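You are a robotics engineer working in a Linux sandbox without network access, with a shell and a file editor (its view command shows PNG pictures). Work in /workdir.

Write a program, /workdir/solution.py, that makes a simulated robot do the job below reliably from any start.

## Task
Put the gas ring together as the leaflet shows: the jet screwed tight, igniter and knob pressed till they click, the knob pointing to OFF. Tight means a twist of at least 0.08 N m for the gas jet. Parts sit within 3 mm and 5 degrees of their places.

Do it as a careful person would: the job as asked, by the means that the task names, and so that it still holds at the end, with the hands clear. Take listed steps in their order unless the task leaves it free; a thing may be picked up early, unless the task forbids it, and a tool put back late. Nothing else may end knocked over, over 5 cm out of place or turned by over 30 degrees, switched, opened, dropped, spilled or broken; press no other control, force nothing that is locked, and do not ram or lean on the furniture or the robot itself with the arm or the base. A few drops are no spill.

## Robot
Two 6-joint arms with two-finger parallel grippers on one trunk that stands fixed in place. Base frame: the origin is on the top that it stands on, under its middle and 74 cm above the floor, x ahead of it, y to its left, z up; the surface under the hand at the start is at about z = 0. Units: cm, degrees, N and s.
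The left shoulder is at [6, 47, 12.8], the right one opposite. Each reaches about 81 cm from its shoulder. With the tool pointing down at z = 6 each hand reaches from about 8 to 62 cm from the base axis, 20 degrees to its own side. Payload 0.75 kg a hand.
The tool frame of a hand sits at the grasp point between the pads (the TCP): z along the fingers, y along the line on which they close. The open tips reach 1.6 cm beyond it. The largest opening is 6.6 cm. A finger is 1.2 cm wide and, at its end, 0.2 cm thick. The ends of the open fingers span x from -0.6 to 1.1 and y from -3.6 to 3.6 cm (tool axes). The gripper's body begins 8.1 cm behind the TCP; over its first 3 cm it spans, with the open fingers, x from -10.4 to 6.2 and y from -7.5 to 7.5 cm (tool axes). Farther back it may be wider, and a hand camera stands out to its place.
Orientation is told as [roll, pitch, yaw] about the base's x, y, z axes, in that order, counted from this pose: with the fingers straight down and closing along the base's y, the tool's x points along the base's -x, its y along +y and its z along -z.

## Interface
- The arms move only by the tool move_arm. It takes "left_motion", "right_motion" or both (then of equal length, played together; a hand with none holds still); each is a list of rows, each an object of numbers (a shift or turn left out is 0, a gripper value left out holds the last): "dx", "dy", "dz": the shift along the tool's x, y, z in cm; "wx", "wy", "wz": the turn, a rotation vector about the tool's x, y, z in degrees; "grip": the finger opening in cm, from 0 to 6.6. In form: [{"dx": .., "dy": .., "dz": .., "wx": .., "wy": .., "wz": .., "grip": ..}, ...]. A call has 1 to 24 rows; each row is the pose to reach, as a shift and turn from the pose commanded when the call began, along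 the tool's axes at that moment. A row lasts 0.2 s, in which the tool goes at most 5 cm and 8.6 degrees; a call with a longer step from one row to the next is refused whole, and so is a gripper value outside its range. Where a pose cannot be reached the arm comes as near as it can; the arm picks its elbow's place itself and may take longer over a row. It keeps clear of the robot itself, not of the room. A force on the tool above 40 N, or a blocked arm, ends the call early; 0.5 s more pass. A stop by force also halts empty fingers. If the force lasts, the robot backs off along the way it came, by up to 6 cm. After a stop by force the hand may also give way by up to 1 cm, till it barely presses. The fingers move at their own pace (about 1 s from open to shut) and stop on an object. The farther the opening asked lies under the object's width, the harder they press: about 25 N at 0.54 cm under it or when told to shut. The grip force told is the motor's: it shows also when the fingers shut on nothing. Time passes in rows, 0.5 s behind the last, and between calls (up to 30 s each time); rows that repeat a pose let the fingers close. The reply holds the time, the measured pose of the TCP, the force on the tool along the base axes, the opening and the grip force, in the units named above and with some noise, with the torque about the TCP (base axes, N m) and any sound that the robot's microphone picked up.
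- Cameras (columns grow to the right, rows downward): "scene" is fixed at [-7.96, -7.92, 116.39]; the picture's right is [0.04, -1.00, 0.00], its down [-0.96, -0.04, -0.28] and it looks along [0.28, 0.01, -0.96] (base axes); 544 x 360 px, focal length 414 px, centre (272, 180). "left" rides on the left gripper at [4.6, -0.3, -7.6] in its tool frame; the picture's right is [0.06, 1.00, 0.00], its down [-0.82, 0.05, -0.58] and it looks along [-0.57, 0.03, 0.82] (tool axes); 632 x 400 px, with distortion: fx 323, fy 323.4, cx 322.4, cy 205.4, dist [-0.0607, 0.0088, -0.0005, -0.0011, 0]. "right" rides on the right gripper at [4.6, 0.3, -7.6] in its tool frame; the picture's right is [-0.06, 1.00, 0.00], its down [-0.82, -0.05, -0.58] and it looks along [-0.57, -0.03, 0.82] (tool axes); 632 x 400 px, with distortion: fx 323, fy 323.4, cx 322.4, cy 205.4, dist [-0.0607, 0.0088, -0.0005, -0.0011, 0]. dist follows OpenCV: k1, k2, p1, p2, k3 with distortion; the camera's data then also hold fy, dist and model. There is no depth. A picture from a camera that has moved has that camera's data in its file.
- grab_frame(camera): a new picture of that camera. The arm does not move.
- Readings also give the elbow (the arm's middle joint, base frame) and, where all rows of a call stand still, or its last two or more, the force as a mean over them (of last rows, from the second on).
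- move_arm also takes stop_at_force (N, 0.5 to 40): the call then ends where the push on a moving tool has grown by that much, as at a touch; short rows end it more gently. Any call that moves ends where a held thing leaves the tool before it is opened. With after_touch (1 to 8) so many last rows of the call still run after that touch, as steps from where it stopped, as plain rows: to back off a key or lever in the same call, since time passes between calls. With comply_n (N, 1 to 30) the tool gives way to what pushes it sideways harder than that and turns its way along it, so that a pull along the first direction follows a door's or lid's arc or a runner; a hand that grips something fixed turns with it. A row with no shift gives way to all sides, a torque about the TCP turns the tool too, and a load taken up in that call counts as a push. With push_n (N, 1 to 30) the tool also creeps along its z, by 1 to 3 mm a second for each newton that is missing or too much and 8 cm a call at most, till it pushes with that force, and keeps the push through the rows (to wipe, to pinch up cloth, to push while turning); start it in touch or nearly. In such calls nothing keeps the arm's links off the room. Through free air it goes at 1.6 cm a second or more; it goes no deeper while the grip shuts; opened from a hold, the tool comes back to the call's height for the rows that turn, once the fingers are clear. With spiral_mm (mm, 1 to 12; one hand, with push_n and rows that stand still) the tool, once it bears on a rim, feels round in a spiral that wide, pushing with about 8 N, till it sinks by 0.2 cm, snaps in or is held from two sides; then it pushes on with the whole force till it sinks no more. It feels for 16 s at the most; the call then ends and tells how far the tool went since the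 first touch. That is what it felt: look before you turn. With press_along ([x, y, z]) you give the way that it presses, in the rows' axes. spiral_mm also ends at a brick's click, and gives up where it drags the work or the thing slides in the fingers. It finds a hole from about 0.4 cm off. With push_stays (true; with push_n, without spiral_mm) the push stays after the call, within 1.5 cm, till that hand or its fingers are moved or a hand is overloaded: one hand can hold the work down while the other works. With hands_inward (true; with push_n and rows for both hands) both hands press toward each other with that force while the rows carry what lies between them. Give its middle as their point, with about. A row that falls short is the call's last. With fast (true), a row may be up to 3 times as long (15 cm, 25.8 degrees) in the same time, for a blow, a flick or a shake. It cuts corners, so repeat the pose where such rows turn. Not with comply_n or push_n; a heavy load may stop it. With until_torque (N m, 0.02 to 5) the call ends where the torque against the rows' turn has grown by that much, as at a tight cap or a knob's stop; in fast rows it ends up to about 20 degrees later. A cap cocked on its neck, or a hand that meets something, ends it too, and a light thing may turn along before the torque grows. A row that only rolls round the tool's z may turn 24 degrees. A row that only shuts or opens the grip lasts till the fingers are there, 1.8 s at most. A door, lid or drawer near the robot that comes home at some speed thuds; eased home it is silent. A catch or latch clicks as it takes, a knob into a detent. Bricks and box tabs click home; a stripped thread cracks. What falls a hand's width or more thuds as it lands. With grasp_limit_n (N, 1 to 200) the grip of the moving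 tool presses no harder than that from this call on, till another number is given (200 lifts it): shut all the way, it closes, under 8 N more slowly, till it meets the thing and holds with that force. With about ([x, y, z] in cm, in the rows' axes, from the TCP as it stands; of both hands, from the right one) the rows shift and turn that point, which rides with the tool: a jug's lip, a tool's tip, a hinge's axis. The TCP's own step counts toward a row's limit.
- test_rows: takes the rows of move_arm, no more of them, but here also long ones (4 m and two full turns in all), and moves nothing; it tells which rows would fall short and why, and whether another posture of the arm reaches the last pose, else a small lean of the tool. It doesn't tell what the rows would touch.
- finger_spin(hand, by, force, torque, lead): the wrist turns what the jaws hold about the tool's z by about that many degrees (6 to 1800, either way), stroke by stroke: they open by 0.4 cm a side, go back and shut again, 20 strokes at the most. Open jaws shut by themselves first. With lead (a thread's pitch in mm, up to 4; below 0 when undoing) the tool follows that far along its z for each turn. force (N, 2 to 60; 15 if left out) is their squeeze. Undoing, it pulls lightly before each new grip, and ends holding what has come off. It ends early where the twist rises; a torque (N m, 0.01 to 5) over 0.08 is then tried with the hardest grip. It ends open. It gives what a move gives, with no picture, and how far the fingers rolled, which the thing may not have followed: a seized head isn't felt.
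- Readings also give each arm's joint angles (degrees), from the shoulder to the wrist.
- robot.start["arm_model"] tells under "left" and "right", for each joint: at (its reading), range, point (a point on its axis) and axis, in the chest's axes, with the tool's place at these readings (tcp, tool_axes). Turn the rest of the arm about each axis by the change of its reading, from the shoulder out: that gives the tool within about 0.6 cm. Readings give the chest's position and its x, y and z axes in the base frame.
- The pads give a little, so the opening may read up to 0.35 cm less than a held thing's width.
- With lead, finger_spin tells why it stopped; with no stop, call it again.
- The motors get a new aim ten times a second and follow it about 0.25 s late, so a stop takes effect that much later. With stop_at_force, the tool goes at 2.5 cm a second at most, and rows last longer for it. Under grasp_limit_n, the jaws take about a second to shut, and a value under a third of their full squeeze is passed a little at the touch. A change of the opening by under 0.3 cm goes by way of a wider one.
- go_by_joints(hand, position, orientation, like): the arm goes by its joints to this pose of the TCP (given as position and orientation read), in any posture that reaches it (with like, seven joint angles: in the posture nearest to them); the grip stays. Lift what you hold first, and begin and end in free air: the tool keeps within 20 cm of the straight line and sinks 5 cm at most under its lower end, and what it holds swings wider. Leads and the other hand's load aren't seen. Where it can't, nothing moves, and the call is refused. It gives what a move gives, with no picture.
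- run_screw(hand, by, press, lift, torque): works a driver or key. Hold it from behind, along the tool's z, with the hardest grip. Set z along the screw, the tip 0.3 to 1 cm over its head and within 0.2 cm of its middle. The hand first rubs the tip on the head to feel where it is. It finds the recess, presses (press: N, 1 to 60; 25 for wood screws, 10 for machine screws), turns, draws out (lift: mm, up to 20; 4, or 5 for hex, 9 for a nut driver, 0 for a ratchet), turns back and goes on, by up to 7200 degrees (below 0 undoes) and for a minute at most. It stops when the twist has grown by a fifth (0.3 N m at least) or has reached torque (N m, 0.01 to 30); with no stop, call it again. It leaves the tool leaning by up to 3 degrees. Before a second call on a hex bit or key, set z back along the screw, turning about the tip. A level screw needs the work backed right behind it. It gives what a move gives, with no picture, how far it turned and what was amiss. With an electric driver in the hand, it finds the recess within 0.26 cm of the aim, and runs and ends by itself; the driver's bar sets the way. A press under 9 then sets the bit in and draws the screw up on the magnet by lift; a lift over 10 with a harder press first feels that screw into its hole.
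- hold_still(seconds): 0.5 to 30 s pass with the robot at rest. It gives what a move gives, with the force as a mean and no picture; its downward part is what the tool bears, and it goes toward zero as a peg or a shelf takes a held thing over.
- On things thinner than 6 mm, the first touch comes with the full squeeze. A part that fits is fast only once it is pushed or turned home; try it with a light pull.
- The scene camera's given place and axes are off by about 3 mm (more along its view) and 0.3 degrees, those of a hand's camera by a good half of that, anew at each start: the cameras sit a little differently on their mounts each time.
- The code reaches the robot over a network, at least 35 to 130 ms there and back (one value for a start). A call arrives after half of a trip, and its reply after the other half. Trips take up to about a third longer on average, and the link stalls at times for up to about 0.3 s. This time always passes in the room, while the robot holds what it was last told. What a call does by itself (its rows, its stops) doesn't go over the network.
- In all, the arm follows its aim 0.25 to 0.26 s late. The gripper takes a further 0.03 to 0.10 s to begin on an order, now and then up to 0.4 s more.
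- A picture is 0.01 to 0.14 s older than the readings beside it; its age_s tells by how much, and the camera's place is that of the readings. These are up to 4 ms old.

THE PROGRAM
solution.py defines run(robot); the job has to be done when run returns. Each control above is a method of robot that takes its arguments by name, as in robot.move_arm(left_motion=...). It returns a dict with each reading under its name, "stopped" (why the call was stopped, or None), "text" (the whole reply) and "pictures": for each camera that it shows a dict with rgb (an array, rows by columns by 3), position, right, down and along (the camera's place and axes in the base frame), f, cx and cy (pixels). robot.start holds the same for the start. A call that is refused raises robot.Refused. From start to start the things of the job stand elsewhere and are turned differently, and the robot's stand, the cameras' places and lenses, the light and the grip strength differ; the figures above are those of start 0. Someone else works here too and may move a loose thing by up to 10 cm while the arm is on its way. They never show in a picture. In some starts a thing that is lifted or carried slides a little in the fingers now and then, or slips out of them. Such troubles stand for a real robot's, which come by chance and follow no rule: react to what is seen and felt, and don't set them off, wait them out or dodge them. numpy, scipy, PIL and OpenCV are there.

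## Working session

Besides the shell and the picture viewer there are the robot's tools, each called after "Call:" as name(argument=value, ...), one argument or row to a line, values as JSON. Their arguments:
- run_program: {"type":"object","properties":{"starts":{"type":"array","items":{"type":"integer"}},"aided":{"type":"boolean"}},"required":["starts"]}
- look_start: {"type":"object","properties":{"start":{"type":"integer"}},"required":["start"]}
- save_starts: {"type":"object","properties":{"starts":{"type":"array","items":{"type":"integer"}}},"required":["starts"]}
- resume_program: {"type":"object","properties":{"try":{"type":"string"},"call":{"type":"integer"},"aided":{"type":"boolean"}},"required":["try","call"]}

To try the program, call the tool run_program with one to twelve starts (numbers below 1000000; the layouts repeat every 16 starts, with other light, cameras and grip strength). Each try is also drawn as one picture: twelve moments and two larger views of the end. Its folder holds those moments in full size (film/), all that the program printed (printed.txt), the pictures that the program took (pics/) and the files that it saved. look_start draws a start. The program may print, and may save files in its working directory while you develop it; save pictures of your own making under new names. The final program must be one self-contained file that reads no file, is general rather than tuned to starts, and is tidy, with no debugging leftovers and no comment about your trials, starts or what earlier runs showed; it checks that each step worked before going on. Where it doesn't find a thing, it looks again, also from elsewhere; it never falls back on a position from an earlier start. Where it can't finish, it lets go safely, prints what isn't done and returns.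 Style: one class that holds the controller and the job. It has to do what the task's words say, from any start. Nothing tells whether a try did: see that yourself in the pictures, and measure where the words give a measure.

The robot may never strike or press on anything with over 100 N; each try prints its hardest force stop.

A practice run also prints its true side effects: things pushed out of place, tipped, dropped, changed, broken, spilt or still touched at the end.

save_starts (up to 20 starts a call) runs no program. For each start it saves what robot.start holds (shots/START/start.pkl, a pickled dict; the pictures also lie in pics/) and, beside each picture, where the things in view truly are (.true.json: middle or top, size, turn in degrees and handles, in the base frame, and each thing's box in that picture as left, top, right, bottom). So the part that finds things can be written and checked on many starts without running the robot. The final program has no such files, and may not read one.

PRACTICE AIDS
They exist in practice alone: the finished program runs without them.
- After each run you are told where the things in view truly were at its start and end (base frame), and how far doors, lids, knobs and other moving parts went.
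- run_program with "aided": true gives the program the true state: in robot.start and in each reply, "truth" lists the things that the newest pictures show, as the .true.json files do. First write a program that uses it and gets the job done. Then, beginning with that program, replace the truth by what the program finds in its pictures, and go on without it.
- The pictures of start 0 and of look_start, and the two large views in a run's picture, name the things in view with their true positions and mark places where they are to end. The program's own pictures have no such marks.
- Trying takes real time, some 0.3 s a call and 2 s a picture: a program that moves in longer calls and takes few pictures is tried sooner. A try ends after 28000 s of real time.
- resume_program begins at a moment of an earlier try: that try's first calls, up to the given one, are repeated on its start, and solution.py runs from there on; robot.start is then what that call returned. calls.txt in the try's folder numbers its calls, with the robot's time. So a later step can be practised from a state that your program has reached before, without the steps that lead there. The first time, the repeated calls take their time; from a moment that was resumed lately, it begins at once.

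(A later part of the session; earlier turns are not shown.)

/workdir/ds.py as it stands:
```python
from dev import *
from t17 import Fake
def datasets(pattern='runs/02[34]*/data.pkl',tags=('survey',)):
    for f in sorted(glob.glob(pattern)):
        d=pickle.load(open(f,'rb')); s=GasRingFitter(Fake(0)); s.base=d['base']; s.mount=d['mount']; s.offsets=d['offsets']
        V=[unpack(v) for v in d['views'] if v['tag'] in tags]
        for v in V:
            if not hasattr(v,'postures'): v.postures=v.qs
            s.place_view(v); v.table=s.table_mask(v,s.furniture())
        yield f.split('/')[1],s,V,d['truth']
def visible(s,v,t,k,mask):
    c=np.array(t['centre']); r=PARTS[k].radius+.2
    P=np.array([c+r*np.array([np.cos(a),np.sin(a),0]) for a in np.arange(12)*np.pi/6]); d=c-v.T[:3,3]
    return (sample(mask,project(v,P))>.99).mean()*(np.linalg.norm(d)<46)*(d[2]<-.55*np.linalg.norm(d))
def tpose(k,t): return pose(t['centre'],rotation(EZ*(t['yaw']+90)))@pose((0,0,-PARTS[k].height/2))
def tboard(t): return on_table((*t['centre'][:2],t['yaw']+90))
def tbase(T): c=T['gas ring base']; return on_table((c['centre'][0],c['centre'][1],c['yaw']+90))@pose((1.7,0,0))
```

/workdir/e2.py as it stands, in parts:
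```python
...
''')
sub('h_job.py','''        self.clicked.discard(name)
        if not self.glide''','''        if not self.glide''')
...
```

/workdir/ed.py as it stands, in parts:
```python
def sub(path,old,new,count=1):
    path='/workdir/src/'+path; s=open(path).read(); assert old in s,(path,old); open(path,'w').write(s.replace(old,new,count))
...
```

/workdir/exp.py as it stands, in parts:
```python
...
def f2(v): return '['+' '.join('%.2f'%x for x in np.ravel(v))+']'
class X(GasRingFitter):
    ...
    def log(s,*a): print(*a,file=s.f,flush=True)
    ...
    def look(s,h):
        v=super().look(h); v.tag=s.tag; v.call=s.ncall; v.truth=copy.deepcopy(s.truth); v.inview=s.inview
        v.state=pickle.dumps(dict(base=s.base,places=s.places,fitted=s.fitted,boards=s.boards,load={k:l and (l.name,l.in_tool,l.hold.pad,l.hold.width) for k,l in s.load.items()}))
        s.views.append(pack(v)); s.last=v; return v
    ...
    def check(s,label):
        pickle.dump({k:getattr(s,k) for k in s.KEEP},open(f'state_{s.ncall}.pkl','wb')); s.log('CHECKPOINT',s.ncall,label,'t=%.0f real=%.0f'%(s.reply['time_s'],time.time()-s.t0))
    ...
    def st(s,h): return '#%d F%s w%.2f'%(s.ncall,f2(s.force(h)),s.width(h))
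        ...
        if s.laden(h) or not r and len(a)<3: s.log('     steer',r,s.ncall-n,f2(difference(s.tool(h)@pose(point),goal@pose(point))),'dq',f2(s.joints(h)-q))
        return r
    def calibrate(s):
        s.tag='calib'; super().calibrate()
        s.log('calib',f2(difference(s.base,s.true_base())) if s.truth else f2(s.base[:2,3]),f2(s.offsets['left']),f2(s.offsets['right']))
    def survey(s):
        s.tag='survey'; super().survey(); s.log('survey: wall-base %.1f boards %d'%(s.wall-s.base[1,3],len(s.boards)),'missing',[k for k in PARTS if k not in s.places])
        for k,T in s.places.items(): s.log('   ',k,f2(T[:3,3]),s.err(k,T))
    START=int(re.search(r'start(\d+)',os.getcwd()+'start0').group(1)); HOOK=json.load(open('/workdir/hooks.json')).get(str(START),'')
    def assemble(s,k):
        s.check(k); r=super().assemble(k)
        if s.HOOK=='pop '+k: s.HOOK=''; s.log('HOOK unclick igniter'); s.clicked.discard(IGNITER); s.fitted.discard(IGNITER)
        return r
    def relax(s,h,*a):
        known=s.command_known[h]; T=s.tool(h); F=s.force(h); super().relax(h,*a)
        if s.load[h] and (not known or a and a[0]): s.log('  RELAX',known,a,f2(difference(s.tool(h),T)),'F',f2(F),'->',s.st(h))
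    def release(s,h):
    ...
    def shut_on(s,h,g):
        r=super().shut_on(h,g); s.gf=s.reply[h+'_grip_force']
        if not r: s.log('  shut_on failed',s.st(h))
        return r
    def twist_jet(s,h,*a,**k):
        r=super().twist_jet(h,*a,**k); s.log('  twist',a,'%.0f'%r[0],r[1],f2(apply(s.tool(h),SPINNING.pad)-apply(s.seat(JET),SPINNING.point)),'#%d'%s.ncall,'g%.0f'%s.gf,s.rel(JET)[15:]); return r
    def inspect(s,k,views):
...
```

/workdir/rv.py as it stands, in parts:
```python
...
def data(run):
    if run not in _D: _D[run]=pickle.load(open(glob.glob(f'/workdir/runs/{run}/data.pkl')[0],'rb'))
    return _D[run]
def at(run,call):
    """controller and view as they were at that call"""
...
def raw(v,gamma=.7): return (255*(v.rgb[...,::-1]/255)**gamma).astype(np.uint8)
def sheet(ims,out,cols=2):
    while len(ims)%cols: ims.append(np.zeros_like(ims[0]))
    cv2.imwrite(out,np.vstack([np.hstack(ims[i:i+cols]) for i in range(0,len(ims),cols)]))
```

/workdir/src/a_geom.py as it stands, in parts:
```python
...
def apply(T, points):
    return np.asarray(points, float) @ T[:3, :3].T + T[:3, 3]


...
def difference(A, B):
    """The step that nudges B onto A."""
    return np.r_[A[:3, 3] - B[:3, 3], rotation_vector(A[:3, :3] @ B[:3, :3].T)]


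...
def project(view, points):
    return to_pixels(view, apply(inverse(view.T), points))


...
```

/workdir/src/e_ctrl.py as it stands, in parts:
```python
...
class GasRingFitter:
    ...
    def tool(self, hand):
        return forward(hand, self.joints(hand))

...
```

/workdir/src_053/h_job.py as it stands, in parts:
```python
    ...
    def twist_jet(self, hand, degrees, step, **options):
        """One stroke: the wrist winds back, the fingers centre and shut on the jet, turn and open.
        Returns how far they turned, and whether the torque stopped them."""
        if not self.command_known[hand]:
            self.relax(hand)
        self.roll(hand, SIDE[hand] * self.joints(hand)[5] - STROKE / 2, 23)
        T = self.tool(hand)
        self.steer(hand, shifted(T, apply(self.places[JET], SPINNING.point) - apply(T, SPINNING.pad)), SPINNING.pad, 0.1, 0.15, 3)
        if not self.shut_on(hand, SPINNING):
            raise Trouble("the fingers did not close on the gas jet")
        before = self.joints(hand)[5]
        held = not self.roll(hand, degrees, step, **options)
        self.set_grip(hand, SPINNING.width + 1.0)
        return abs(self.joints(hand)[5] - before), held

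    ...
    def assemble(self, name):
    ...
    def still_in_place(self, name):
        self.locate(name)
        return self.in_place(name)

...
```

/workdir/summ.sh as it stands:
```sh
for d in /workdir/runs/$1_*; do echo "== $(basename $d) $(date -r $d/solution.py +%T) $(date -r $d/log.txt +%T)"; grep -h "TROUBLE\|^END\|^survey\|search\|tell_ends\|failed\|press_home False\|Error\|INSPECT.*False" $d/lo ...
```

```bash
cd /workdir; sed -n '/CHECKPOINT 424/,$p' runs/054_start273/log.txt | cut -c1-200 | head -42; echo; sed -n '/CHECKPOINT 75/,/twist/p' runs/054_start275/log.txt | cut -c1-170 | grep -v "^     base" | head -70
```

```text
CHECKPOINT 424 control knob t=570 real=968
located control knob #428 [18.64 40.71 0.72] 
approach control knob left tilt 45 cost 5.8 pad [0.35 1.05] goal [19.46 -1.30 6.00] T0 real=983
  down q0.64  miss [-0.15 0.33 -0.12 -1.17 0.79 -0.78] #443 F[-2.00 -0.10 6.20] w3.19
  shut_on failed #445 F[1.10 -1.20 0.00] w3.17
!! TROUBLE in try_part #445 the fingers did not close on the control knob
located control knob #450 [18.67 40.52 0.76] 
approach control knob left tilt 45 cost 7.4 pad [0.35 1.05] goal [19.46 -1.30 6.00] T0 real=1029
  down q0.65  miss [-0.20 0.45 -0.16 -1.22 0.16 -0.56] #464 F[-1.50 -0.10 5.90] w3.25
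  shut_on failed #466 F[0.40 -0.90 0.10] w3.22
!! TROUBLE in try_part #466 the fingers did not close on the control knob
located control knob #472 [18.71 40.39 0.75] 
approach control knob left tilt 45 cost 9.0 pad [0.35 1.05] goal [19.46 -1.30 6.00] T0 real=1092
  down q0.65  miss [0.06 0.06 0.01 -2.14 -0.73 0.16] #485 F[-0.20 0.30 4.00] w3.26
  shut_on failed #487 F[-0.30 0.40 0.70] w3.24
!! TROUBLE in try_part #487 the fingers did not close on the control knob
located control knob #493 [18.92 40.04 0.85] 
approach control knob left tilt 45 cost 10.8 pad [0.35 1.05] goal [19.46 -1.30 6.00] T0 real=1145
  down q0.64  miss [-0.16 0.58 -0.12 -1.18 0.75 -0.69] #508 F[-1.20 0.00 5.00] w3.23
  shut_on failed #510 F[-0.10 0.10 0.00] w3.21
!! TROUBLE in try_part #510 the fingers did not close on the control knob
located control knob #515 [18.91 39.94 0.82] 
approach control knob left tilt 45 cost 12.4 pad [0.35 1.05] goal [19.46 -1.30 6.00] T0 real=1195
    #516 t=737.1 ["left hand out of reach, approached as far as the arm can: row 21 (row 21: the arm would meet the robot's body; short by 0.4 cm and 3.0 degrees)"]
  down q0.29  miss [0.11 1.10 7.08 -4.15 20.28 -9.16] #516 F[1.20 0.90 2.30] w3.20
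!! TROUBLE in try_part #516 the left arm was stopped on its way
located control knob #522 [18.94 39.92 0.85] 
approach control knob left tilt -45 cost 14.5 pad [0.35 1.05] goal [19.45 -10.70 6.00] T0 real=1232
  down q0.62  miss [-0.03 -0.02 0.11 0.35 -0.07 0.02] #530 F[-2.30 -0.70 6.00] w3.22
  load q0.59 s0.73 [0.01 0.01 -0.05 0.55 1.44 -0.34]  #533 F[0.40 0.40 -1.80] w1.27
  load q0.44 s0.55 [0.05 0.00 -0.01 -0.44 1.04 0.08]  #538 F[-0.70 -0.60 0.60] w1.26
  lowered 0.60 [0.04 -0.20 0.61 -0.85 -0.41 -0.43] #543 F[-1.30 3.40 8.30] w1.26 
  released control knob [-0.09 -0.14 3.24 0.25 0.22 -0.19] y-0.14
     base [-0.11 0.05 0.05 0.07 0.04 0.16]
INSPECT control knob #551 q0.78 SEEN [0.49 -4.85 -0.21] y-50.7 t0.9  False
located control knob #551 [19.57 -10.83 5.99] 
approach control knob right tilt 0 cost 0.2 pad [0.35 1.05] goal [19.05 -5.99 6.20] T0 real=1334
  down q0.72  miss [-0.03 0.04 -0.04 0.22 0.07 -0.08] #557 F[0.40 0.90 2.60] w3.20
  load q0.75 s0.95 [-0.01 -0.00 -0.00 0.07 -0.46 0.46]  #560 F[0.20 1.00 -2.20] w1.26
  load q0.75 s0.93 [-0.01 -0.00 -0.01 0.09 0.08 -0.18]  #562 F[-0.10 -1.90 -1.50] w1.26
     base [0.04 0.06 0.02 0.20 -0.01 0.02]
      SEEN [-0.04 0.01 3.68] y0.2 t0.2 

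CHECKPOINT 75 gas jet t=141 real=222
located gas jet #80 [28.77 46.73 1.66] 
approach gas jet left tilt -140 cost 2.6 pad [0.35 1.25] goal [25.37 4.05 6.83] T90 real=279
  down q0.64  miss [0.02 0.01 -0.09 -0.26 0.02 0.21] #89 F[0.70 0.90 1.00] w3.37
  load q0.39 s0.49 [0.08 0.00 0.51 0.03 -1.32 0.02]  #92 F[0.60 -0.50 -2.20] w1.57
  load q0.73 s0.89 [-0.05 0.01 0.27 -0.58 3.97 -0.48]  #94 F[-3.00 2.40 -0.20] w1.56
  lowered 0.65 [-0.16 0.07 0.66 -0.62 0.72 0.17] #98 F[-2.70 5.50 12.00] w1.57 
  released gas jet [-0.23 0.14 3.21 -0.10 0.39 -0.33] y-0.25
  tell_ends [-0.88 -0.47 -0.02] [-0.88 -0.48 -0.05] #107
INSPECT gas jet #107 q0.60 SEEN [-12.55 4.85 0.46] y113.7 t91.7  False
located gas jet #107 [25.01 4.26 6.94] 
approach gas jet left tilt 45 cost 6.2 pad [0.35 1.05] goal [36.65 -1.41 5.62] T0 real=350
  down q0.68  miss [0.16 -0.14 -0.05 0.51 -0.34 -0.71] #117 F[0.60 -2.20 -0.20] w3.40
  load q0.67 s0.78 [0.03 0.01 0.01 -0.16 0.83 -0.17]  #120 F[0.20 0.00 -2.00] w1.59
  load q0.59 s0.70 [-0.01 -0.01 0.02 0.10 0.44 0.08]  #122 F[1.20 0.00 0.60] w1.59
      SEEN [0.10 -0.14 2.80] y-105.2 t0.7 
  load q0.60 s0.76 [-0.01 0.00 0.02 -0.11 0.29 -0.11]  #125 F[-1.50 0.60 0.30] w1.59
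      SEEN [-0.09 -0.01 1.21] y-104.3 t0.4 
  lined up [0.04 -0.02 0.97 0.03 -0.69 -0.21] #127 F[-0.80 1.70 -0.50] w1.59
  lowered -0.01 [-0.01 -0.00 -0.01 -0.18 -0.07 -0.04] #129 F[0.40 -0.50 2.90] w1.59 
  load q0.59 s0.76 [0.01 0.00 0.06 -0.12 0.58 -0.13]  #130 F[0.40 -0.50 2.90] w1.59
      SEEN [-0.02 -0.05 0.33] y-105.0 t0.8 
  press_home True #130 F[0.40 -0.50 2.90] w1.59
  released gas jet [-0.02 -0.02 3.46 -0.13 -0.27 -0.17] y-0.05
INSPECT gas jet #134 q0.64 SEEN [0.00 -0.02 0.34] y-105.0 t0.8  True
approach gas jet right tilt 0 cost 1.4 pad [0.   1.05] goal [36.73 -1.29 5.96] T0 real=412
  down q0.79  miss [0.09 0.15 0.03 0.70 -0.48 -0.07] #146 F[3.20 4.20 0.30] w3.42
  twist (288, 12) 288 False [0.09 -0.00 0.97] #151 g19 
```

```bash
cd /workdir; sed -n '/^approach gas jet right/,/CHECKPOINT 263/p' runs/054_start275/log.txt | cut -c1-170 | grep -v "^     base\|^  load" | head -50; cat > t98.py <<'E'
from rv import *
ims=[]
for run,lo,hi in (('054_start273',428,470),):
    for p in data(run)['views']:
        if lo<=p['call']<=hi:
            s,v=at(run,p['call']); im=raw(v); 
            T=s.places[KNOB]; uv=project(v,[apply(T,PARTS[KNOB].middle)])[0]; r=int(5*323/np.linalg.norm(v.T[:3,3]-T[:3,3]))
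            M=np.array([[200/r,0,200-uv[0]*200/r],[0,200/r,200-uv[1]*200/r]])
            im=cv2.warpAffine(im,M,(400,400),flags=cv2.INTER_CUBIC); cv2.putText(im,'%d %s'%(p['call'],p['tag']),(5,18),0,.6,(0,0,255),2); ims.append(im)
print(len(ims)); sheet(ims[:8],'v/k.png',4)
E
python t98.py
```

```text
approach gas jet right tilt 0 cost 1.4 pad [0.   1.05] goal [36.73 -1.29 5.96] T0 real=412
  down q0.79  miss [0.09 0.15 0.03 0.70 -0.48 -0.07] #146 F[3.20 4.20 0.30] w3.42
  twist (288, 12) 288 False [0.09 -0.00 0.97] #151 g19 
  shut_on failed #157 F[0.10 0.70 0.20] w3.42
!! TROUBLE in try_part #157 the fingers did not close on the gas jet
INSPECT gas jet #162 q0.09 SEEN [0.01 -0.24 0.27] y0.0 t0.0  False
!! TROUBLE in inspect #162 the gas jet does not show where it was put
  examine failed gas jet #162 2 [36.73 -1.54 5.89] 
  tell_ends [0.08 -1.00 0.05] [0.09 -1.00 -0.02] #169
INSPECT gas jet #169 q0.85 SEEN [-0.26 4.88 -0.95] y-82.9 t87.6  False
located gas jet #169 [36.71 4.12 5.47] 
approach gas jet right tilt 45 cost 5.9 pad [0.35 1.25] goal [36.83 -1.59 5.62] T0 real=499
  down q0.84  miss [-0.01 0.04 0.04 0.25 0.44 -0.00] #180 F[0.70 1.20 -0.90] w3.40
      SEEN [0.02 0.30 2.46] y90.2 t1.5 
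      SEEN [-0.01 0.07 1.32] y90.0 t1.1 
  lined up [0.01 -0.04 0.85 0.33 -0.27 0.16] #195 F[-1.90 -0.70 -0.60] w1.64
  lowered -0.22 [-0.04 0.11 -0.21 0.09 0.05 -0.31] #196 F[3.40 3.50 0.80] w1.63 
      SEEN [-0.04 0.07 0.27] y89.7 t0.3 
  press_home True #197 F[3.40 3.50 0.80] w1.63
  released gas jet [0.20 0.30 3.51 0.04 -0.17 -0.17] y0.23
INSPECT gas jet #201 q0.76 SEEN [-0.00 0.04 0.26] y89.7 t0.1  True
approach gas jet right tilt 0 cost 1.2 pad [0.   1.05] goal [36.86 -1.66 5.88] T0 real=576
  down q0.78  miss [0.04 -0.16 -0.08 -0.45 -0.46 -0.15] #209 F[-0.40 -0.70 -1.80] w3.40
  twist (288, 12) 288 False [-0.17 0.06 0.50] #213 g20 
  twist (288, 12) 288 False [-0.04 0.10 0.20] #218 g20 
  twist (288, 12) 288 False [-0.10 0.05 0.18] #225 g20 
  twist (288, 12) 264 True [-0.11 0.07 -0.22] #232 g20 
  twist (24, 6) 10 True [-0.18 0.02 0.35] #240 g21 
  twist (24, 6) 6 True [-0.19 0.00 0.04] #247 g20 
  twist (15, 7.5) 15 False [0.05 0.07 0.06] #254 g20 
  twist (15, 7.5) 15 False [-0.16 0.06 0.08] #261 g20 
INSPECT gas jet #263 q0.70 SEEN [-0.04 -0.00 -0.04] y-0.0 t1.3  True
!! TROUBLE in try_part #263 the gas jet does not show where it was put
CHECKPOINT 263 drip bowl t=442 real=748
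8
```

View /workdir/v/k.png

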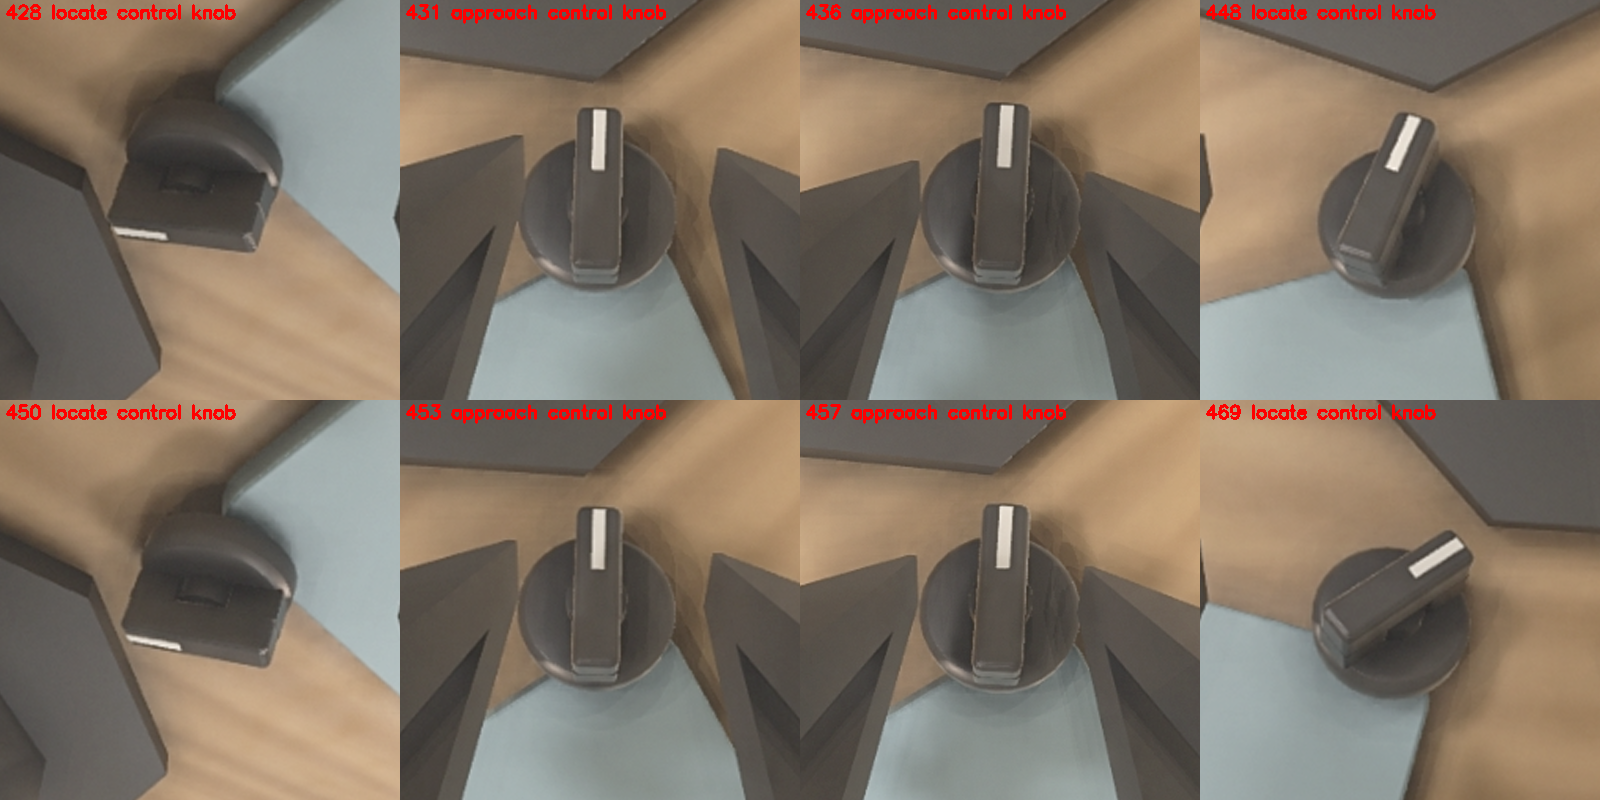

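```bash
cd /workdir; for d in runs/04[3489]_* runs/05[024]_*; do [ -f $d/log.txt ] || continue; awk -v d=$(basename $d) '/^approach gas jet.*tilt 0.*pad \[0\. /{h=$4; c=$8} /^  twist/{match($0,/\[[^]]*\]/); split(substr($0,RSTART+1,RLENGTH-2),a," "); s=s" "a[3]; g=$NF} END{print substr(d,1,3) substr(d,10), substr(h,1,1), c, g, s}' $d/log.txt; done | cut -c1-110
```

```text
043208 r 0.0 g24  0.62 0.01 0.12 -0.14 0.18 -0.07 -0.05 -0.03 -0.03
043209 r 0.0 g31  0.21 0.30 0.01 -0.05 -0.01 0.00 0.04 0.07
043210 l 0.2 g21  0.38 0.20 0.07 0.03 0.01 0.02 0.05 0.06
043211 r 1.3 g33  0.35 0.24 0.08 -0.12 -0.04 -0.01 0.03 0.12
043212 r 0.0 g26  0.32 -0.02 0.26 -0.20 -0.02 0.00 0.04 0.04
043213 l 0.0 g32  0.33 -0.03 0.24 -0.26 0.20 -0.14 -0.11 0.02 0.05 -0.03
043214 r 0.0 g33  0.24 0.25 0.03 -0.11 -0.03 -0.05 -0.04 0.06
043215 l 0.0 g33  0.27 0.14 -0.01 -0.11 -0.01 0.11 -0.11 -0.02
044216 r 0.0 g23  0.17 0.28 0.05 -0.05 -0.01 -0.02 0.00 0.05
044217 r 0.0 g24  0.28 0.31 0.03 -0.07 0.06 0.09 0.08 0.06
044218 l 0.2 g28  0.65 0.12 -0.09 -0.04 -0.01 0.03 0.08 0.11
044219 r 0.0 g27  0.17 0.09 -0.11 -0.21 -0.03 0.01 0.02 0.05
044220 r 2.1 g25  0.31 0.20 0.07 -0.02 0.01 0.01 0.02 -0.10 0.02
044221 l 1.5  
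044222 r 0.0 g27  0.30 -0.02 0.11 0.16 0.15 0.11 -0.05 -0.10 0.02 0.06 0.12 -0.09 -0.03 -0.05 0.04 -0.07 -0.01
044223 l 0.0 g30  0.25 0.11 -0.02 -0.04 0.01 0.05 0.06 0.10
048221 l 0.0 g33  0.52 0.15 0.04 -0.09 -0.00 0.05 0.08 0.10
048224 r 0.0 g33  0.12 0.25 -0.00 0.04 0.04 0.07 0.10 0.13
048225 r 0.0 g33  0.29 0.27 0.17 0.09 0.12 0.07 0.10 0.14
048227 r 1.3 g33  0.77 -0.03 0.31 -0.23 -0.16 -0.08 -0.06 -0.10 -0.01
048231 l 0.0 g21  0.33 0.29 0.14 -0.06 -0.04 -0.05 -0.03 -0.01
048232 r 0.0 g24  0.11 -0.02 -0.02 0.05 0.01 -0.13 -0.09 -0.03 0.01 0.03
048237 l 0.0 g25  0.50 0.15 0.40 0.05 0.12 0.13 0.12 0.07 0.13 0.15 0.17 0.13
048239 l 0.0 g33  0.17 0.03 -0.15 -0.15 -0.10 -0.08 -0.05 -0.03
049227 r 1.3 g33  0.44 0.23 -0.11 0.13 -0.04 0.01 -0.15 -0.13
049239 l 0.0 g33  0.15 0.20 -0.02 -0.18 -0.14 -0.10 -0.07 -0.03
049240 r 0.0 g24  0.19 -0.04 0.14 -0.20 -0.13 -0.06 -0.04 0.01
049241 r 0.0 g25  0.47 -0.22 0.12 -0.24 -0.10 -0.06 0.02 0.02
049243 r 1.1 g34  0.33 -0.07 -0.16 -0.04 0.07 0.10 -0.12 -0.36
049246 r 0.0 g33  0.31 0.09 -0.06 0.01 0.07 0.10 0.05 -0.26
049252 r 2.1 g30  0.24 0.29 -0.06 -0.12 -0.11 0.05 -0.30 0.15
049255 l 0.0 g32  0.31 0.09 -0.05 -0.11 -0.06 -0.06 -0.06 -0.03
050256 r 0.0 g22  0.44 -0.11 0.02 0.06 0.13 0.15 0.10 0.07
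050257 r 0.0 g31  0.30 -0.00 0.13 -0.24 -0.21 -0.19 -0.15 -0.13
050258 l 0.2 g21  0.40 0.08 -0.01 0.11 0.15 0.15 -0.15 0.09
050259 r 1.4 g34  0.40 0.32 0.14 -0.03 0.07 -0.04 0.05 0.06
050260 r 0.0 g23  0.47 0.01 -0.01 0.01 0.05 -0.01 0.01 0.03
050261 l 0.0 g32  0.18 0.23 -0.05 -0.15 0.04 0.05 0.12 0.14 0.18 -0.14
050262 r 0.0 g32  0.20 -0.01 -0.11 -0.20 -0.11 -0.04 -0.02 0.00
050263    
052264 r 0.0 g33  0.24 0.08 -0.03 -0.14 -0.04 -0.02 0.04 0.03
052265 r 0.0 g24  0.33 -0.02 -0.07 -0.15 -0.13 -0.09 -0.06 -0.05
052266 l 0.2 g33  0.69 0.10 -0.06 -0.04 0.06 0.10 0.05 0.02
052267 r 0.0 g24  0.01 0.15 -0.12 -0.26 -0.12 -0.08 -0.03 -0.03 -0.01 0.05 -0.06
052268 r 2.1 g33  0.43 0.11 -0.18 0.09 0.01 -0.32 0.27 -0.17
052269 l 0.0 g29  0.82 0.35 0.27 0.20 0.14 0.19 0.17 0.14
052270 r 0.0 g28  0.34 0.18 0.02 0.07 0.03 0.09 0.10 0.10
052271 l 0.0 g33  0.49 0.04 -0.02 -0.00 0.03 0.05 0.15 -0.03
054272 r 0.0 g21  0.32 0.16 -0.03 -0.06 -0.05 -0.06 -0.00 0.22
054273 r 0.0 g33  0.19 0.22 -0.02 -0.14 -0.12 -0.07 -0.01 0.03
054274 l 0.2 g33  0.42 0.32 0.29 0.09 0.19 0.03 0.03 0.06
054275 r 1.2 g20  0.97 0.50 0.20 0.18 -0.22 0.35 0.04 0.06 0.08
054277 l 0.0 g25  0.43 -0.07 0.08 0.13 -0.00 0.02 0.11 0.14
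054279 l 0.0 g33  0.43 0.34 0.22 0.05 0.14 0.22 -0.01 0.02
054285 l 0.0 g29  0.30 -0.11 0.07 -0.18 -0.09 -0.04 -0.03 0.04
054287 l 0.0 g33  0.22 0.01 0.18 -0.26 -0.06 -0.02 -0.02 0.03
```

```bash
cd /workdir; python - <<'E'
from ed import sub
sub('h_job.py','''SPINNING.pad, 0.1, 0.15, 3)
        if not self.shut_on''','''SPINNING.pad, 0.1, 0.15, 3)
        self.relax(hand, 0.1)
        if not self.shut_on''')
s=open('exp.py').read()
s=s.replace('''        s.check(k); r=super().assemble(k)
''','''        if s.HOOK.startswith('only') and k not in s.HOOK: s.fitted.add(k); return True
        s.check(k); r=super().assemble(k)
''')
s=s.replace('''    def relax(s,h,*a):''','''    def still_in_place(s,k): return s.HOOK.startswith('only') or super().still_in_place(k)
    def set_grip(s,h,o,**k):
        w=super().set_grip(h,o,**k)
        if o==0:
            s.shutw=w; s.shutT=s.tool(h)
            if s.HOOK.startswith('only') and 'knob' in s.tag: s.look(h); s.log('  shut w%.2f'%w,s.st(h))
        return w
    def relax(s,h,*a):''')
s=s.replace("if not r: s.log('  shut_on failed',s.st(h))","if not r: s.log('  shut_on failed at %.2f'%s.shutw,s.st(h))")
s=s.replace("""'#%d'%s.ncall,'g%.0f'%s.gf,""","""'drift',f2(difference(s.tool(h),s.shutT)[:3]),'#%d'%s.ncall,'g%.0f'%s.gf,""")
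open('exp.py','w').write(s)
import json
json.dump({str(n):'only gas jet control knob' for n in (273,289,305,321,279,295,275,291)},open('hooks.json','w'))
E
sed -i 's/{printf "%s%s ",$4,substr($5,1,1)} END{print $10}/{printf "%s%s ",$4,substr($5,1,1); g=$NF} END{print g}/' summ.sh; python -c "import exp"
```

```text
(no output)
```

Call:
run_program(
  starts=[273,289,305,321,279,295,275,291],
)

```text
start 273: the program ran to its end; ended at 386 s after 221 calls; force stops 0; side effects: none; picture: runs/055_start273/film.png
truly, at the start (base frame, cm): gas ring base middle [30.0, -6.0, 3.8], turned -90.0 degrees; drip bowl middle [38.6, -44.0, 1.9], turned -91.0 degrees; burner body middle [13.1, -23.7, 2.7], turned 81.0 degrees; flame crown middle [30.2, -57.3, 0.7], turned 99.0 degrees; burner cover middle [9.8, -12.6, 0.7], turned -115.0 degrees; pan support middle [35.8, 24.3, 3.4], turned -103.0 degrees; gas jet middle [15.5, 16.0, 0.9], turned -64.0 degrees; control knob middle [18.3, 40.8, 1.8], turned 49.0 degrees; blue board middle [31.7, 26.2, 1.0], turned -103.0 degrees; blue board middle [28.4, -33.5, 0.5], turned -84.0 degrees; leaflet middle [56.8, -3.6, 13.3], turned -89.0 degrees
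truly, at the end (base frame, cm): gas ring base middle [30.0, -6.0, 3.8], turned -90.0 degrees; drip bowl middle [38.6, -44.0, 1.9], turned -91.0 degrees; burner body middle [13.1, -23.7, 2.7], turned 81.0 degrees; flame crown middle [30.2, -57.3, 0.7], turned 99.0 degrees; burner cover middle [9.8, -12.6, 0.7], turned -115.0 degrees; pan support middle [35.8, 24.3, 3.4], turned -103.0 degrees; gas jet middle [31.7, -6.0, 6.5], turned -23.0 degrees; control knob middle [19.2, -6.0, 7.4], turned -91.0 degrees; blue board middle [28.4, -33.5, 0.5], turned -84.0 degrees; blue board middle [31.7, 26.2, 1.0], turned -103.0 degrees; leaflet middle [56.8, -3.6, 13.3], turned -89.0 degrees
The gas ring is put together.

start 289: the program ran to its end; ended at 388 s after 231 calls; force stops 0; side effects: none; picture: runs/055_start289/film.png
truly, at the start (base frame, cm): gas ring base middle [30.0, -6.0, 3.8], turned -90.0 degrees; drip bowl middle [38.6, -44.0, 1.9], turned -91.0 degrees; burner body middle [13.1, -23.7, 2.7], turned 81.0 degrees; flame crown middle [30.2, -57.3, 0.7], turned 99.0 degrees; burner cover middle [9.8, -12.6, 0.7], turned -115.0 degrees; pan support middle [35.8, 24.3, 3.4], turned -103.0 degrees; control knob middle [18.3, 40.8, 1.8], turned 49.0 degrees; blue board middle [31.6, 26.3, 1.0], turned -103.0 degrees; leaflet middle [56.8, -3.6, 13.3], turned -89.0 degrees; blue board middle [28.4, -33.4, 0.5], turned -84.0 degrees
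truly, at the end (base frame, cm): gas ring base middle [30.0, -6.0, 3.8], turned -90.0 degrees; drip bowl middle [38.6, -44.0, 1.9], turned -91.0 degrees; burner body middle [13.1, -23.7, 2.7], turned 81.0 degrees; flame crown middle [30.2, -57.3, 0.7], turned 99.0 degrees; burner cover middle [9.8, -12.6, 0.7], turned -115.0 degrees; pan support middle [35.8, 24.3, 3.4], turned -103.0 degrees; gas jet middle [31.7, -6.0, 6.5], turned -20.0 degrees; control knob middle [19.2, -6.0, 7.4], turned -90.0 degrees; blue board middle [28.4, -33.4, 0.5], turned -84.0 degrees; blue board middle [31.7, 26.3, 1.0], turned -103.0 degrees; leaflet middle [56.8, -3.6, 13.3], turned -89.0 degrees
The gas ring is put together.

start 305: the program ran to its end; ended at 416 s after 234 calls; force stops 0; side effects: none; picture: runs/055_start305/film.png
truly, at the start (base frame, cm): gas ring base middle [30.0, -6.0, 3.8], turned -90.0 degrees; drip bowl middle [38.6, -44.0, 1.9], turned -91.0 degrees; burner body middle [13.1, -23.7, 2.7], turned 81.0 degrees; flame crown middle [30.2, -57.3, 0.7], turned 99.0 degrees; burner cover middle [9.8, -12.6, 0.7], turned -115.0 degrees; pan support middle [35.8, 24.3, 3.4], turned -103.0 degrees; control knob middle [18.3, 40.8, 1.8], turned 49.0 degrees; blue board middle [31.7, 26.2, 1.0], turned -103.0 degrees; blue board middle [28.4, -33.5, 0.5], turned -84.0 degrees; leaflet middle [56.8, -3.6, 13.3], turned -89.0 degrees
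truly, at the end (base frame, cm): gas ring base middle [30.0, -6.0, 3.8], turned -90.0 degrees; drip bowl middle [38.6, -44.0, 1.9], turned -91.0 degrees; burner body middle [13.1, -23.7, 2.7], turned 81.0 degrees; flame crown middle [30.2, -57.3, 0.7], turned 99.0 degrees; burner cover middle [9.8, -12.6, 0.7], turned -115.0 degrees; pan support middle [35.8, 24.3, 3.4], turned -103.0 degrees; gas jet middle [31.7, -6.0, 6.5], turned -23.0 degrees; control knob middle [19.2, -6.0, 7.4], turned -90.0 degrees; blue board middle [28.4, -33.5, 0.5], turned -84.0 degrees; blue board middle [31.7, 26.3, 1.0], turned -103.0 degrees; leaflet middle [56.8, -3.6, 13.3], turned -89.0 degrees
The gas ring is put together.

start 321: the program ran to its end; ended at 412 s after 248 calls; force stops 0; side effects: none; picture: runs/055_start321/film.png
truly, at the start (base frame, cm): gas ring base middle [30.0, -6.0, 3.8], turned -90.0 degrees; drip bowl middle [38.6, -44.0, 1.9], turned -91.0 degrees; burner body middle [13.1, -23.7, 2.7], turned 81.0 degrees; flame crown middle [30.2, -57.3, 0.7], turned 99.0 degrees; burner cover middle [9.8, -12.6, 0.7], turned -115.0 degrees; pan support middle [35.8, 24.3, 3.4], turned -103.0 degrees; control knob middle [18.3, 40.8, 1.8], turned 49.0 degrees; blue board middle [31.6, 26.3, 1.0], turned -103.0 degrees; leaflet middle [56.8, -3.6, 13.3], turned -89.0 degrees; blue board middle [28.4, -33.4, 0.5], turned -84.0 degrees
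truly, at the end (base frame, cm): gas ring base middle [30.0, -5.9, 3.8], turned -90.0 degrees; drip bowl middle [38.6, -44.0, 1.9], turned -91.0 degrees; burner body middle [13.1, -23.7, 2.7], turned 81.0 degrees; flame crown middle [30.2, -57.3, 0.7], turned 99.0 degrees; burner cover middle [9.8, -12.6, 0.7], turned -115.0 degrees; pan support middle [36.3, 24.2, 3.4], turned -102.0 degrees; igniter middle [14.5, 24.5, 1.7], turned 168.0 degrees; control knob middle [19.2, -5.9, 7.4], turned -90.0 degrees; blue board middle [28.4, -33.4, 0.5], turned -84.0 degrees; blue board middle [32.1, 26.1, 1.0], turned -102.0 degrees; leaflet middle [56.8, -3.6, 13.3], turned -89.0 degrees
The gas ring is put together.

start 279: the program ran to its end; ended at 328 s after 200 calls; force stops 0; side effects: none; picture: runs/055_start279/film.png
truly, at the start (base frame, cm): gas ring base middle [30.0, 4.0, 3.8], turned -90.0 degrees; drip bowl middle [33.9, -20.7, 1.9], turned 25.0 degrees; flame crown middle [37.3, -35.5, 1.7], turned 64.0 degrees; burner cover middle [10.3, -9.3, 0.7], turned 4.0 degrees; pan support middle [32.5, 28.1, 3.4], turned -18.0 degrees; gas jet middle [12.6, 32.9, 0.9], turned -87.0 degrees; control knob middle [24.8, 48.8, 1.9], turned -33.0 degrees; leaflet middle [55.5, 4.0, 13.3], turned -90.0 degrees; blue board middle [31.5, 33.5, 1.0], turned -102.0 degrees; blue board middle [31.5, -25.5, 0.5], turned -78.0 degrees
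truly, at the end (base frame, cm): gas ring base middle [30.0, 4.0, 3.8], turned -90.0 degrees; drip bowl middle [33.9, -20.7, 1.9], turned 25.0 degrees; burner body middle [24.1, -42.6, 2.2], turned -92.0 degrees; flame crown middle [37.3, -35.5, 1.7], turned 64.0 degrees; burner cover middle [10.3, -9.3, 0.7], turned 4.0 degrees; pan support middle [32.5, 28.0, 3.4], turned -18.0 degrees; gas jet middle [31.7, 4.0, 6.5], turned -73.0 degrees; control knob middle [19.2, 4.0, 7.4], turned -90.0 degrees; blue board middle [31.5, 33.5, 1.0], turned -102.0 degrees; blue board middle [31.5, -25.5, 0.5], turned -78.0 degrees; leaflet middle [55.5, 4.0, 13.3], turned -90.0 degrees
The gas ring is put together.

start 295: the program ran to its end; ended at 319 s after 192 calls; force stops 0; side effects: none; picture: runs/055_start295/film.png
truly, at the start (base frame, cm): gas ring base middle [30.0, 4.0, 3.8], turned -90.0 degrees; drip bowl middle [33.9, -20.7, 1.9], turned 25.0 degrees; burner body middle [24.1, -42.5, 2.2], turned -92.0 degrees; flame crown middle [37.3, -35.5, 1.7], turned 64.0 degrees; burner cover middle [10.3, -9.3, 0.7], turned 4.0 degrees; pan support middle [32.5, 28.1, 3.4], turned -18.0 degrees; control knob middle [24.8, 48.8, 1.9], turned -33.0 degrees; blue board middle [31.5, 33.5, 1.0], turned -102.0 degrees; leaflet middle [55.5, 4.0, 13.3], turned -90.0 degrees; blue board middle [31.5, -25.5, 0.5], turned -78.0 degrees
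truly, at the end (base frame, cm): gas ring base middle [30.0, 4.0, 3.8], turned -90.0 degrees; drip bowl middle [33.9, -20.7, 1.9], turned 25.0 degrees; burner body middle [24.1, -42.5, 2.2], turned -92.0 degrees; flame crown middle [37.3, -35.5, 1.7], turned 64.0 degrees; burner cover middle [10.3, -9.3, 0.7], turned 4.0 degrees; pan support middle [32.5, 28.1, 3.4], turned -18.0 degrees; gas jet middle [31.7, 4.0, 6.5], turned -71.0 degrees; control knob middle [19.2, 4.0, 7.4], turned -89.0 degrees; blue board middle [31.5, 33.5, 1.0], turned -102.0 degrees; blue board middle [31.5, -25.5, 0.5], turned -78.0 degrees; leaflet middle [55.5, 4.0, 13.3], turned -90.0 degrees
The gas ring is put together.

start 275: the program ran to its end; ended at 490 s after 283 calls; force stops 0; side effects: none; picture: runs/055_start275/film.png
truly, at the start (base frame, cm): gas ring base middle [35.0, -1.5, 3.8], turned -92.0 degrees; drip bowl middle [36.2, -46.3, 1.9], turned -69.0 degrees; burner body middle [19.6, -31.7, 2.7], turned 152.0 degrees; flame crown middle [13.6, -11.1, 0.7], turned 133.0 degrees; burner cover middle [21.6, -46.4, 1.7], turned 101.0 degrees; pan support middle [37.1, 28.9, 3.4], turned -95.0 degrees; gas jet middle [29.0, 46.2, 0.9], turned -150.0 degrees; igniter middle [45.4, 13.6, 0.5], turned -12.0 degrees; control knob middle [20.9, 14.8, 1.2], turned -98.0 degrees; blue board middle [34.2, -34.8, 0.5], turned -82.0 degrees; blue board middle [32.7, 30.2, 1.0], turned -95.0 degrees; leaflet middle [60.5, -1.0, 13.3], turned -90.0 degrees
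truly, at the end (base frame, cm): gas ring base middle [34.9, -1.5, 3.8], turned -92.0 degrees; drip bowl middle [36.2, -46.3, 1.9], turned -69.0 degrees; burner body middle [19.6, -31.7, 2.7], turned 152.0 degrees; flame crown middle [13.6, -11.1, 0.7], turned 133.0 degrees; burner cover middle [21.6, -46.4, 1.7], turned 101.0 degrees; pan support middle [37.1, 28.9, 3.4], turned -95.0 degrees; gas jet middle [36.6, -1.5, 6.5], turned 152.0 degrees; control knob middle [24.1, -1.1, 7.4], turned -92.0 degrees; blue board middle [34.2, -34.8, 0.5], turned -82.0 degrees; blue board middle [32.7, 30.2, 1.0], turned -95.0 degrees
The gas ring is put together.

start 291: the program ran to its end; ended at 398 s after 230 calls; force stops 0; side effects: none; picture: runs/055_start291/film.png
truly, at the start (base frame, cm): gas ring base middle [35.0, -1.5, 3.8], turned -92.0 degrees; drip bowl middle [36.2, -46.3, 1.9], turned -69.0 degrees; flame crown middle [13.6, -11.1, 0.7], turned 133.0 degrees; burner cover middle [21.6, -46.4, 1.7], turned 101.0 degrees; pan support middle [37.1, 28.9, 3.4], turned -95.0 degrees; igniter middle [45.4, 13.6, 0.5], turned -12.0 degrees; control knob middle [20.9, 14.8, 1.2], turned -98.0 degrees; blue board middle [34.2, -34.8, 0.5], turned -82.0 degrees; leaflet middle [60.5, -1.0, 13.3], turned -90.0 degrees; blue board middle [32.7, 30.2, 1.0], turned -95.0 degrees
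truly, at the end (base frame, cm): gas ring base middle [35.0, -1.5, 3.8], turned -92.0 degrees; drip bowl middle [36.2, -46.3, 1.9], turned -69.0 degrees; burner body middle [19.6, -31.7, 2.7], turned 152.0 degrees; flame crown middle [13.6, -11.1, 0.7], turned 133.0 degrees; burner cover middle [21.6, -46.4, 1.7], turned 101.0 degrees; pan support middle [37.1, 28.9, 3.4], turned -95.0 degrees; gas jet middle [36.7, -1.6, 6.5], turned 130.0 degrees; control knob middle [24.2, -1.2, 7.4], turned -91.0 degrees; blue board middle [34.2, -34.8, 0.5], turned -82.0 degrees; blue board middle [32.7, 30.2, 1.0], turned -95.0 degrees
The gas ring is put together.
```

```bash
cd /workdir; for d in runs/055_*; do echo "== $d"; grep -h "TROUBLE\|Error\|^END" $d/log.txt | cut -c1-140; grep -h "^  twist" $d/log.txt | sed 's/[][]//g' | awk '{printf "%s%s z%s/%s  ",$4,substr($5,1,1),$8,$12} END{print $NF}'; sed -n '/CHECKPOINT.*knob/,$p' $d/log.txt | grep "^approach\|down q\|shut" | cut -c1-130; done
```

```text
== runs/055_start273
!! TROUBLE in try_part #161 the left arm was stopped on its way
END t=386 real=608 calls 221 cpu=73 mem=250 8
288F z0.28/-0.07  288F z0.19/-0.08  288F z-0.09/-0.06  213T z-0.09/-0.04  3T z-0.05/0.01  1T z-0.08/-0.01  15F z-0.08/-0.02  15F z-0.09/-0.04  g33
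approach control knob left tilt 40 cost 5.2 pad [0.35 1.05] goal [19.36 -1.37 6.00] T0 real=459
  down q0.30  miss [1.54 1.03 3.88 -29.18 20.47 -58.48] #161 F[-1.00 1.30 0.20] w3.19
approach control knob left tilt -45 cost 7.6 pad [0.35 1.05] goal [19.36 -1.37 6.00] T0 real=493
  down q0.52  miss [-0.03 0.08 0.03 0.09 0.82 -0.02] #175 F[-2.20 2.10 4.70] w3.23
  shut w1.29 #177 F[-3.40 2.60 9.40] w1.29
approach control knob right tilt 0 cost 0.1 pad [0.35 1.05] goal [19.17 -6.12 6.20] T0 real=555
  down q0.78  miss [0.03 0.01 -0.07 -0.07 -0.39 0.05] #202 F[0.70 4.10 -0.20] w3.16
  shut w1.29 #204 F[0.50 1.10 0.30] w1.29
== runs/055_start275
!! TROUBLE in try_part #86 the gas jet cannot be set down as it is held
END t=490 real=772 calls 283 cpu=105 mem=281 8
288F z0.49/-0.11  288F z0.12/-0.12  280T z-0.22/0.01  24F z0.08/-0.01  211T z-0.07/-0.08  13T z0.28/-0.01  12T z0.02/-0.01  15F z0.01/0.02  15F z0.13/-0.01  g20
approach control knob left tilt -10 cost 0.4 pad [0.35 1.05] goal [24.14 -1.07 6.20] T0 real=704
  down q0.67  miss [0.05 -0.01 0.03 -0.03 -0.63 0.07] #255 F[0.80 -0.70 2.00] w3.20
  shut w1.29 #257 F[0.20 0.20 4.00] w1.29
== runs/055_start279
END t=328 real=576 calls 200 cpu=58 mem=288 8
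288F z0.37/-0.06  288F z0.31/-0.07  288F z0.24/-0.09  211T z0.19/-0.05  4T z-0.17/-0.01  4T z0.07/0.00  15F z0.10/-0.00  15F z0.06/0.01  g33
approach control knob left tilt -10 cost 0.6 pad [0.35 1.05] goal [19.33 4.19 6.20] T0 real=516
  down q0.63  miss [-0.01 -0.02 0.09 -0.14 -0.28 -0.05] #172 F[-0.70 1.50 5.50] w3.21
  shut w1.28 #174 F[-0.60 0.50 5.00] w1.28
== runs/055_start289
END t=388 real=649 calls 231 cpu=66 mem=269 8
288F z0.19/-0.10  288F z0.11/-0.12  288F z0.00/-0.11  211T z-0.01/-0.06  3T z0.01/-0.02  2T z0.03/0.01  15F z-0.05/-0.00  15F z-0.05/0.02  g34
approach control knob left tilt 40 cost 4.8 pad [0.35 1.05] goal [19.45 -1.45 6.00] T0 real=542
  down q0.69  miss [-0.09 -0.03 -0.01 1.24 0.65 0.24] #185 F[-3.70 0.70 5.20] w3.20
  shut w1.28 #187 F[-5.00 2.50 11.30] w1.28
approach control knob right tilt 0 cost 0.1 pad [0.35 1.05] goal [19.38 -6.10 6.20] T0 real=596
  down q0.79  miss [0.03 -0.06 -0.07 0.13 0.33 -0.06] #209 F[0.80 0.40 1.80] w3.18
  shut w1.29 #211 F[-0.50 -2.60 2.30] w1.29
== runs/055_start291
END t=398 real=640 calls 230 cpu=73 mem=287 8
288F z0.09/-0.24  288F z0.32/-0.12  288F z0.21/-0.08  203T z0.23/-0.08  3T z0.17/-0.01  1T z-0.07/0.02  15F z-0.04/0.02  15F z-0.04/-0.01  g33
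approach control knob left tilt -10 cost 0.4 pad [0.35 1.05] goal [24.17 -1.15 6.20] T0 real=583
  down q0.72  miss [0.01 -0.01 0.05 0.07 -0.27 0.02] #196 F[-0.10 0.70 5.70] w3.19
  shut w1.28 #198 F[-0.60 -0.50 11.50] w1.28
== runs/055_start295
END t=319 real=559 calls 192 cpu=62 mem=297 8
288F z0.12/-0.10  288F z0.04/-0.10  288F z0.11/-0.10  222T z0.04/-0.06  6T z0.13/-0.03  7T z0.14/-0.02  15F z0.16/0.01  15F z0.18/0.00  g26
approach control knob left tilt -10 cost 0.6 pad [0.35 1.05] goal [19.34 4.25 6.20] T0 real=505
  down q0.63  miss [0.00 -0.06 0.12 0.12 0.31 0.39] #170 F[-0.40 -0.20 4.90] w3.24
  shut w1.32 #172 F[0.10 0.20 0.40] w1.32
== runs/055_start305
!! TROUBLE in try_part #164 the left arm was stopped on its way
END t=416 real=687 calls 234 cpu=83 mem=274 8
288F z0.20/-0.09  288F z0.15/-0.10  288F z0.13/-0.06  214T z0.08/-0.08  3T z0.10/-0.01  4T z-0.04/-0.00  15F z0.01/0.03  15F z0.01/0.02  g21
approach control knob left tilt 40 cost 5.2 pad [0.35 1.05] goal [19.25 -1.23 6.00] T0 real=540
  down q0.32  miss [1.68 1.52 3.96 -35.59 20.98 -73.31] #164 F[-1.20 0.30 0.10] w3.18
approach control knob left tilt -45 cost 7.5 pad [0.35 1.05] goal [19.25 -1.23 6.00] T0 real=571
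  down q0.42  miss [-0.08 0.11 0.01 0.13 0.70 0.03] #182 F[-1.40 2.10 4.60] w3.21
  shut w1.28 #184 F[-3.30 -0.30 8.50] w1.28
approach control knob right tilt 0 cost 0.1 pad [0.35 1.05] goal [19.03 -5.98 6.20] T0 real=631
  down q0.75  miss [-0.00 -0.03 -0.11 -0.21 -0.07 -0.16] #208 F[0.90 -1.00 2.70] w3.16
  shut w1.31 #210 F[-0.10 0.00 5.80] w1.31
== runs/055_start321
END t=412 real=667 calls 248 cpu=75 mem=291 8
288F z0.25/-0.09  289F z0.10/-0.06  288F z0.04/-0.08  198T z-0.03/-0.06  4T z0.01/-0.01  3T z0.01/0.00  15F z-0.17/0.01  15F z-0.15/-0.00  g29
approach control knob left tilt 40 cost 4.2 pad [0.35 1.05] goal [19.30 -1.34 6.00] T0 real=559
  down q0.68  miss [0.10 0.20 0.10 0.31 1.04 -0.32] #195 F[1.40 0.70 -0.20] w3.24
  shut w1.25 #197 F[-1.60 1.60 3.30] w1.25
approach control knob right tilt 0 cost 0.1 pad [0.35 1.05] goal [19.10 -6.01 6.20] T0 real=616
  down q0.78  miss [-0.08 0.03 -0.05 0.25 0.49 0.01] #221 F[-0.90 0.20 6.20] w3.17
  shut w1.30 #223 F[-0.50 -0.30 4.70] w1.30
```

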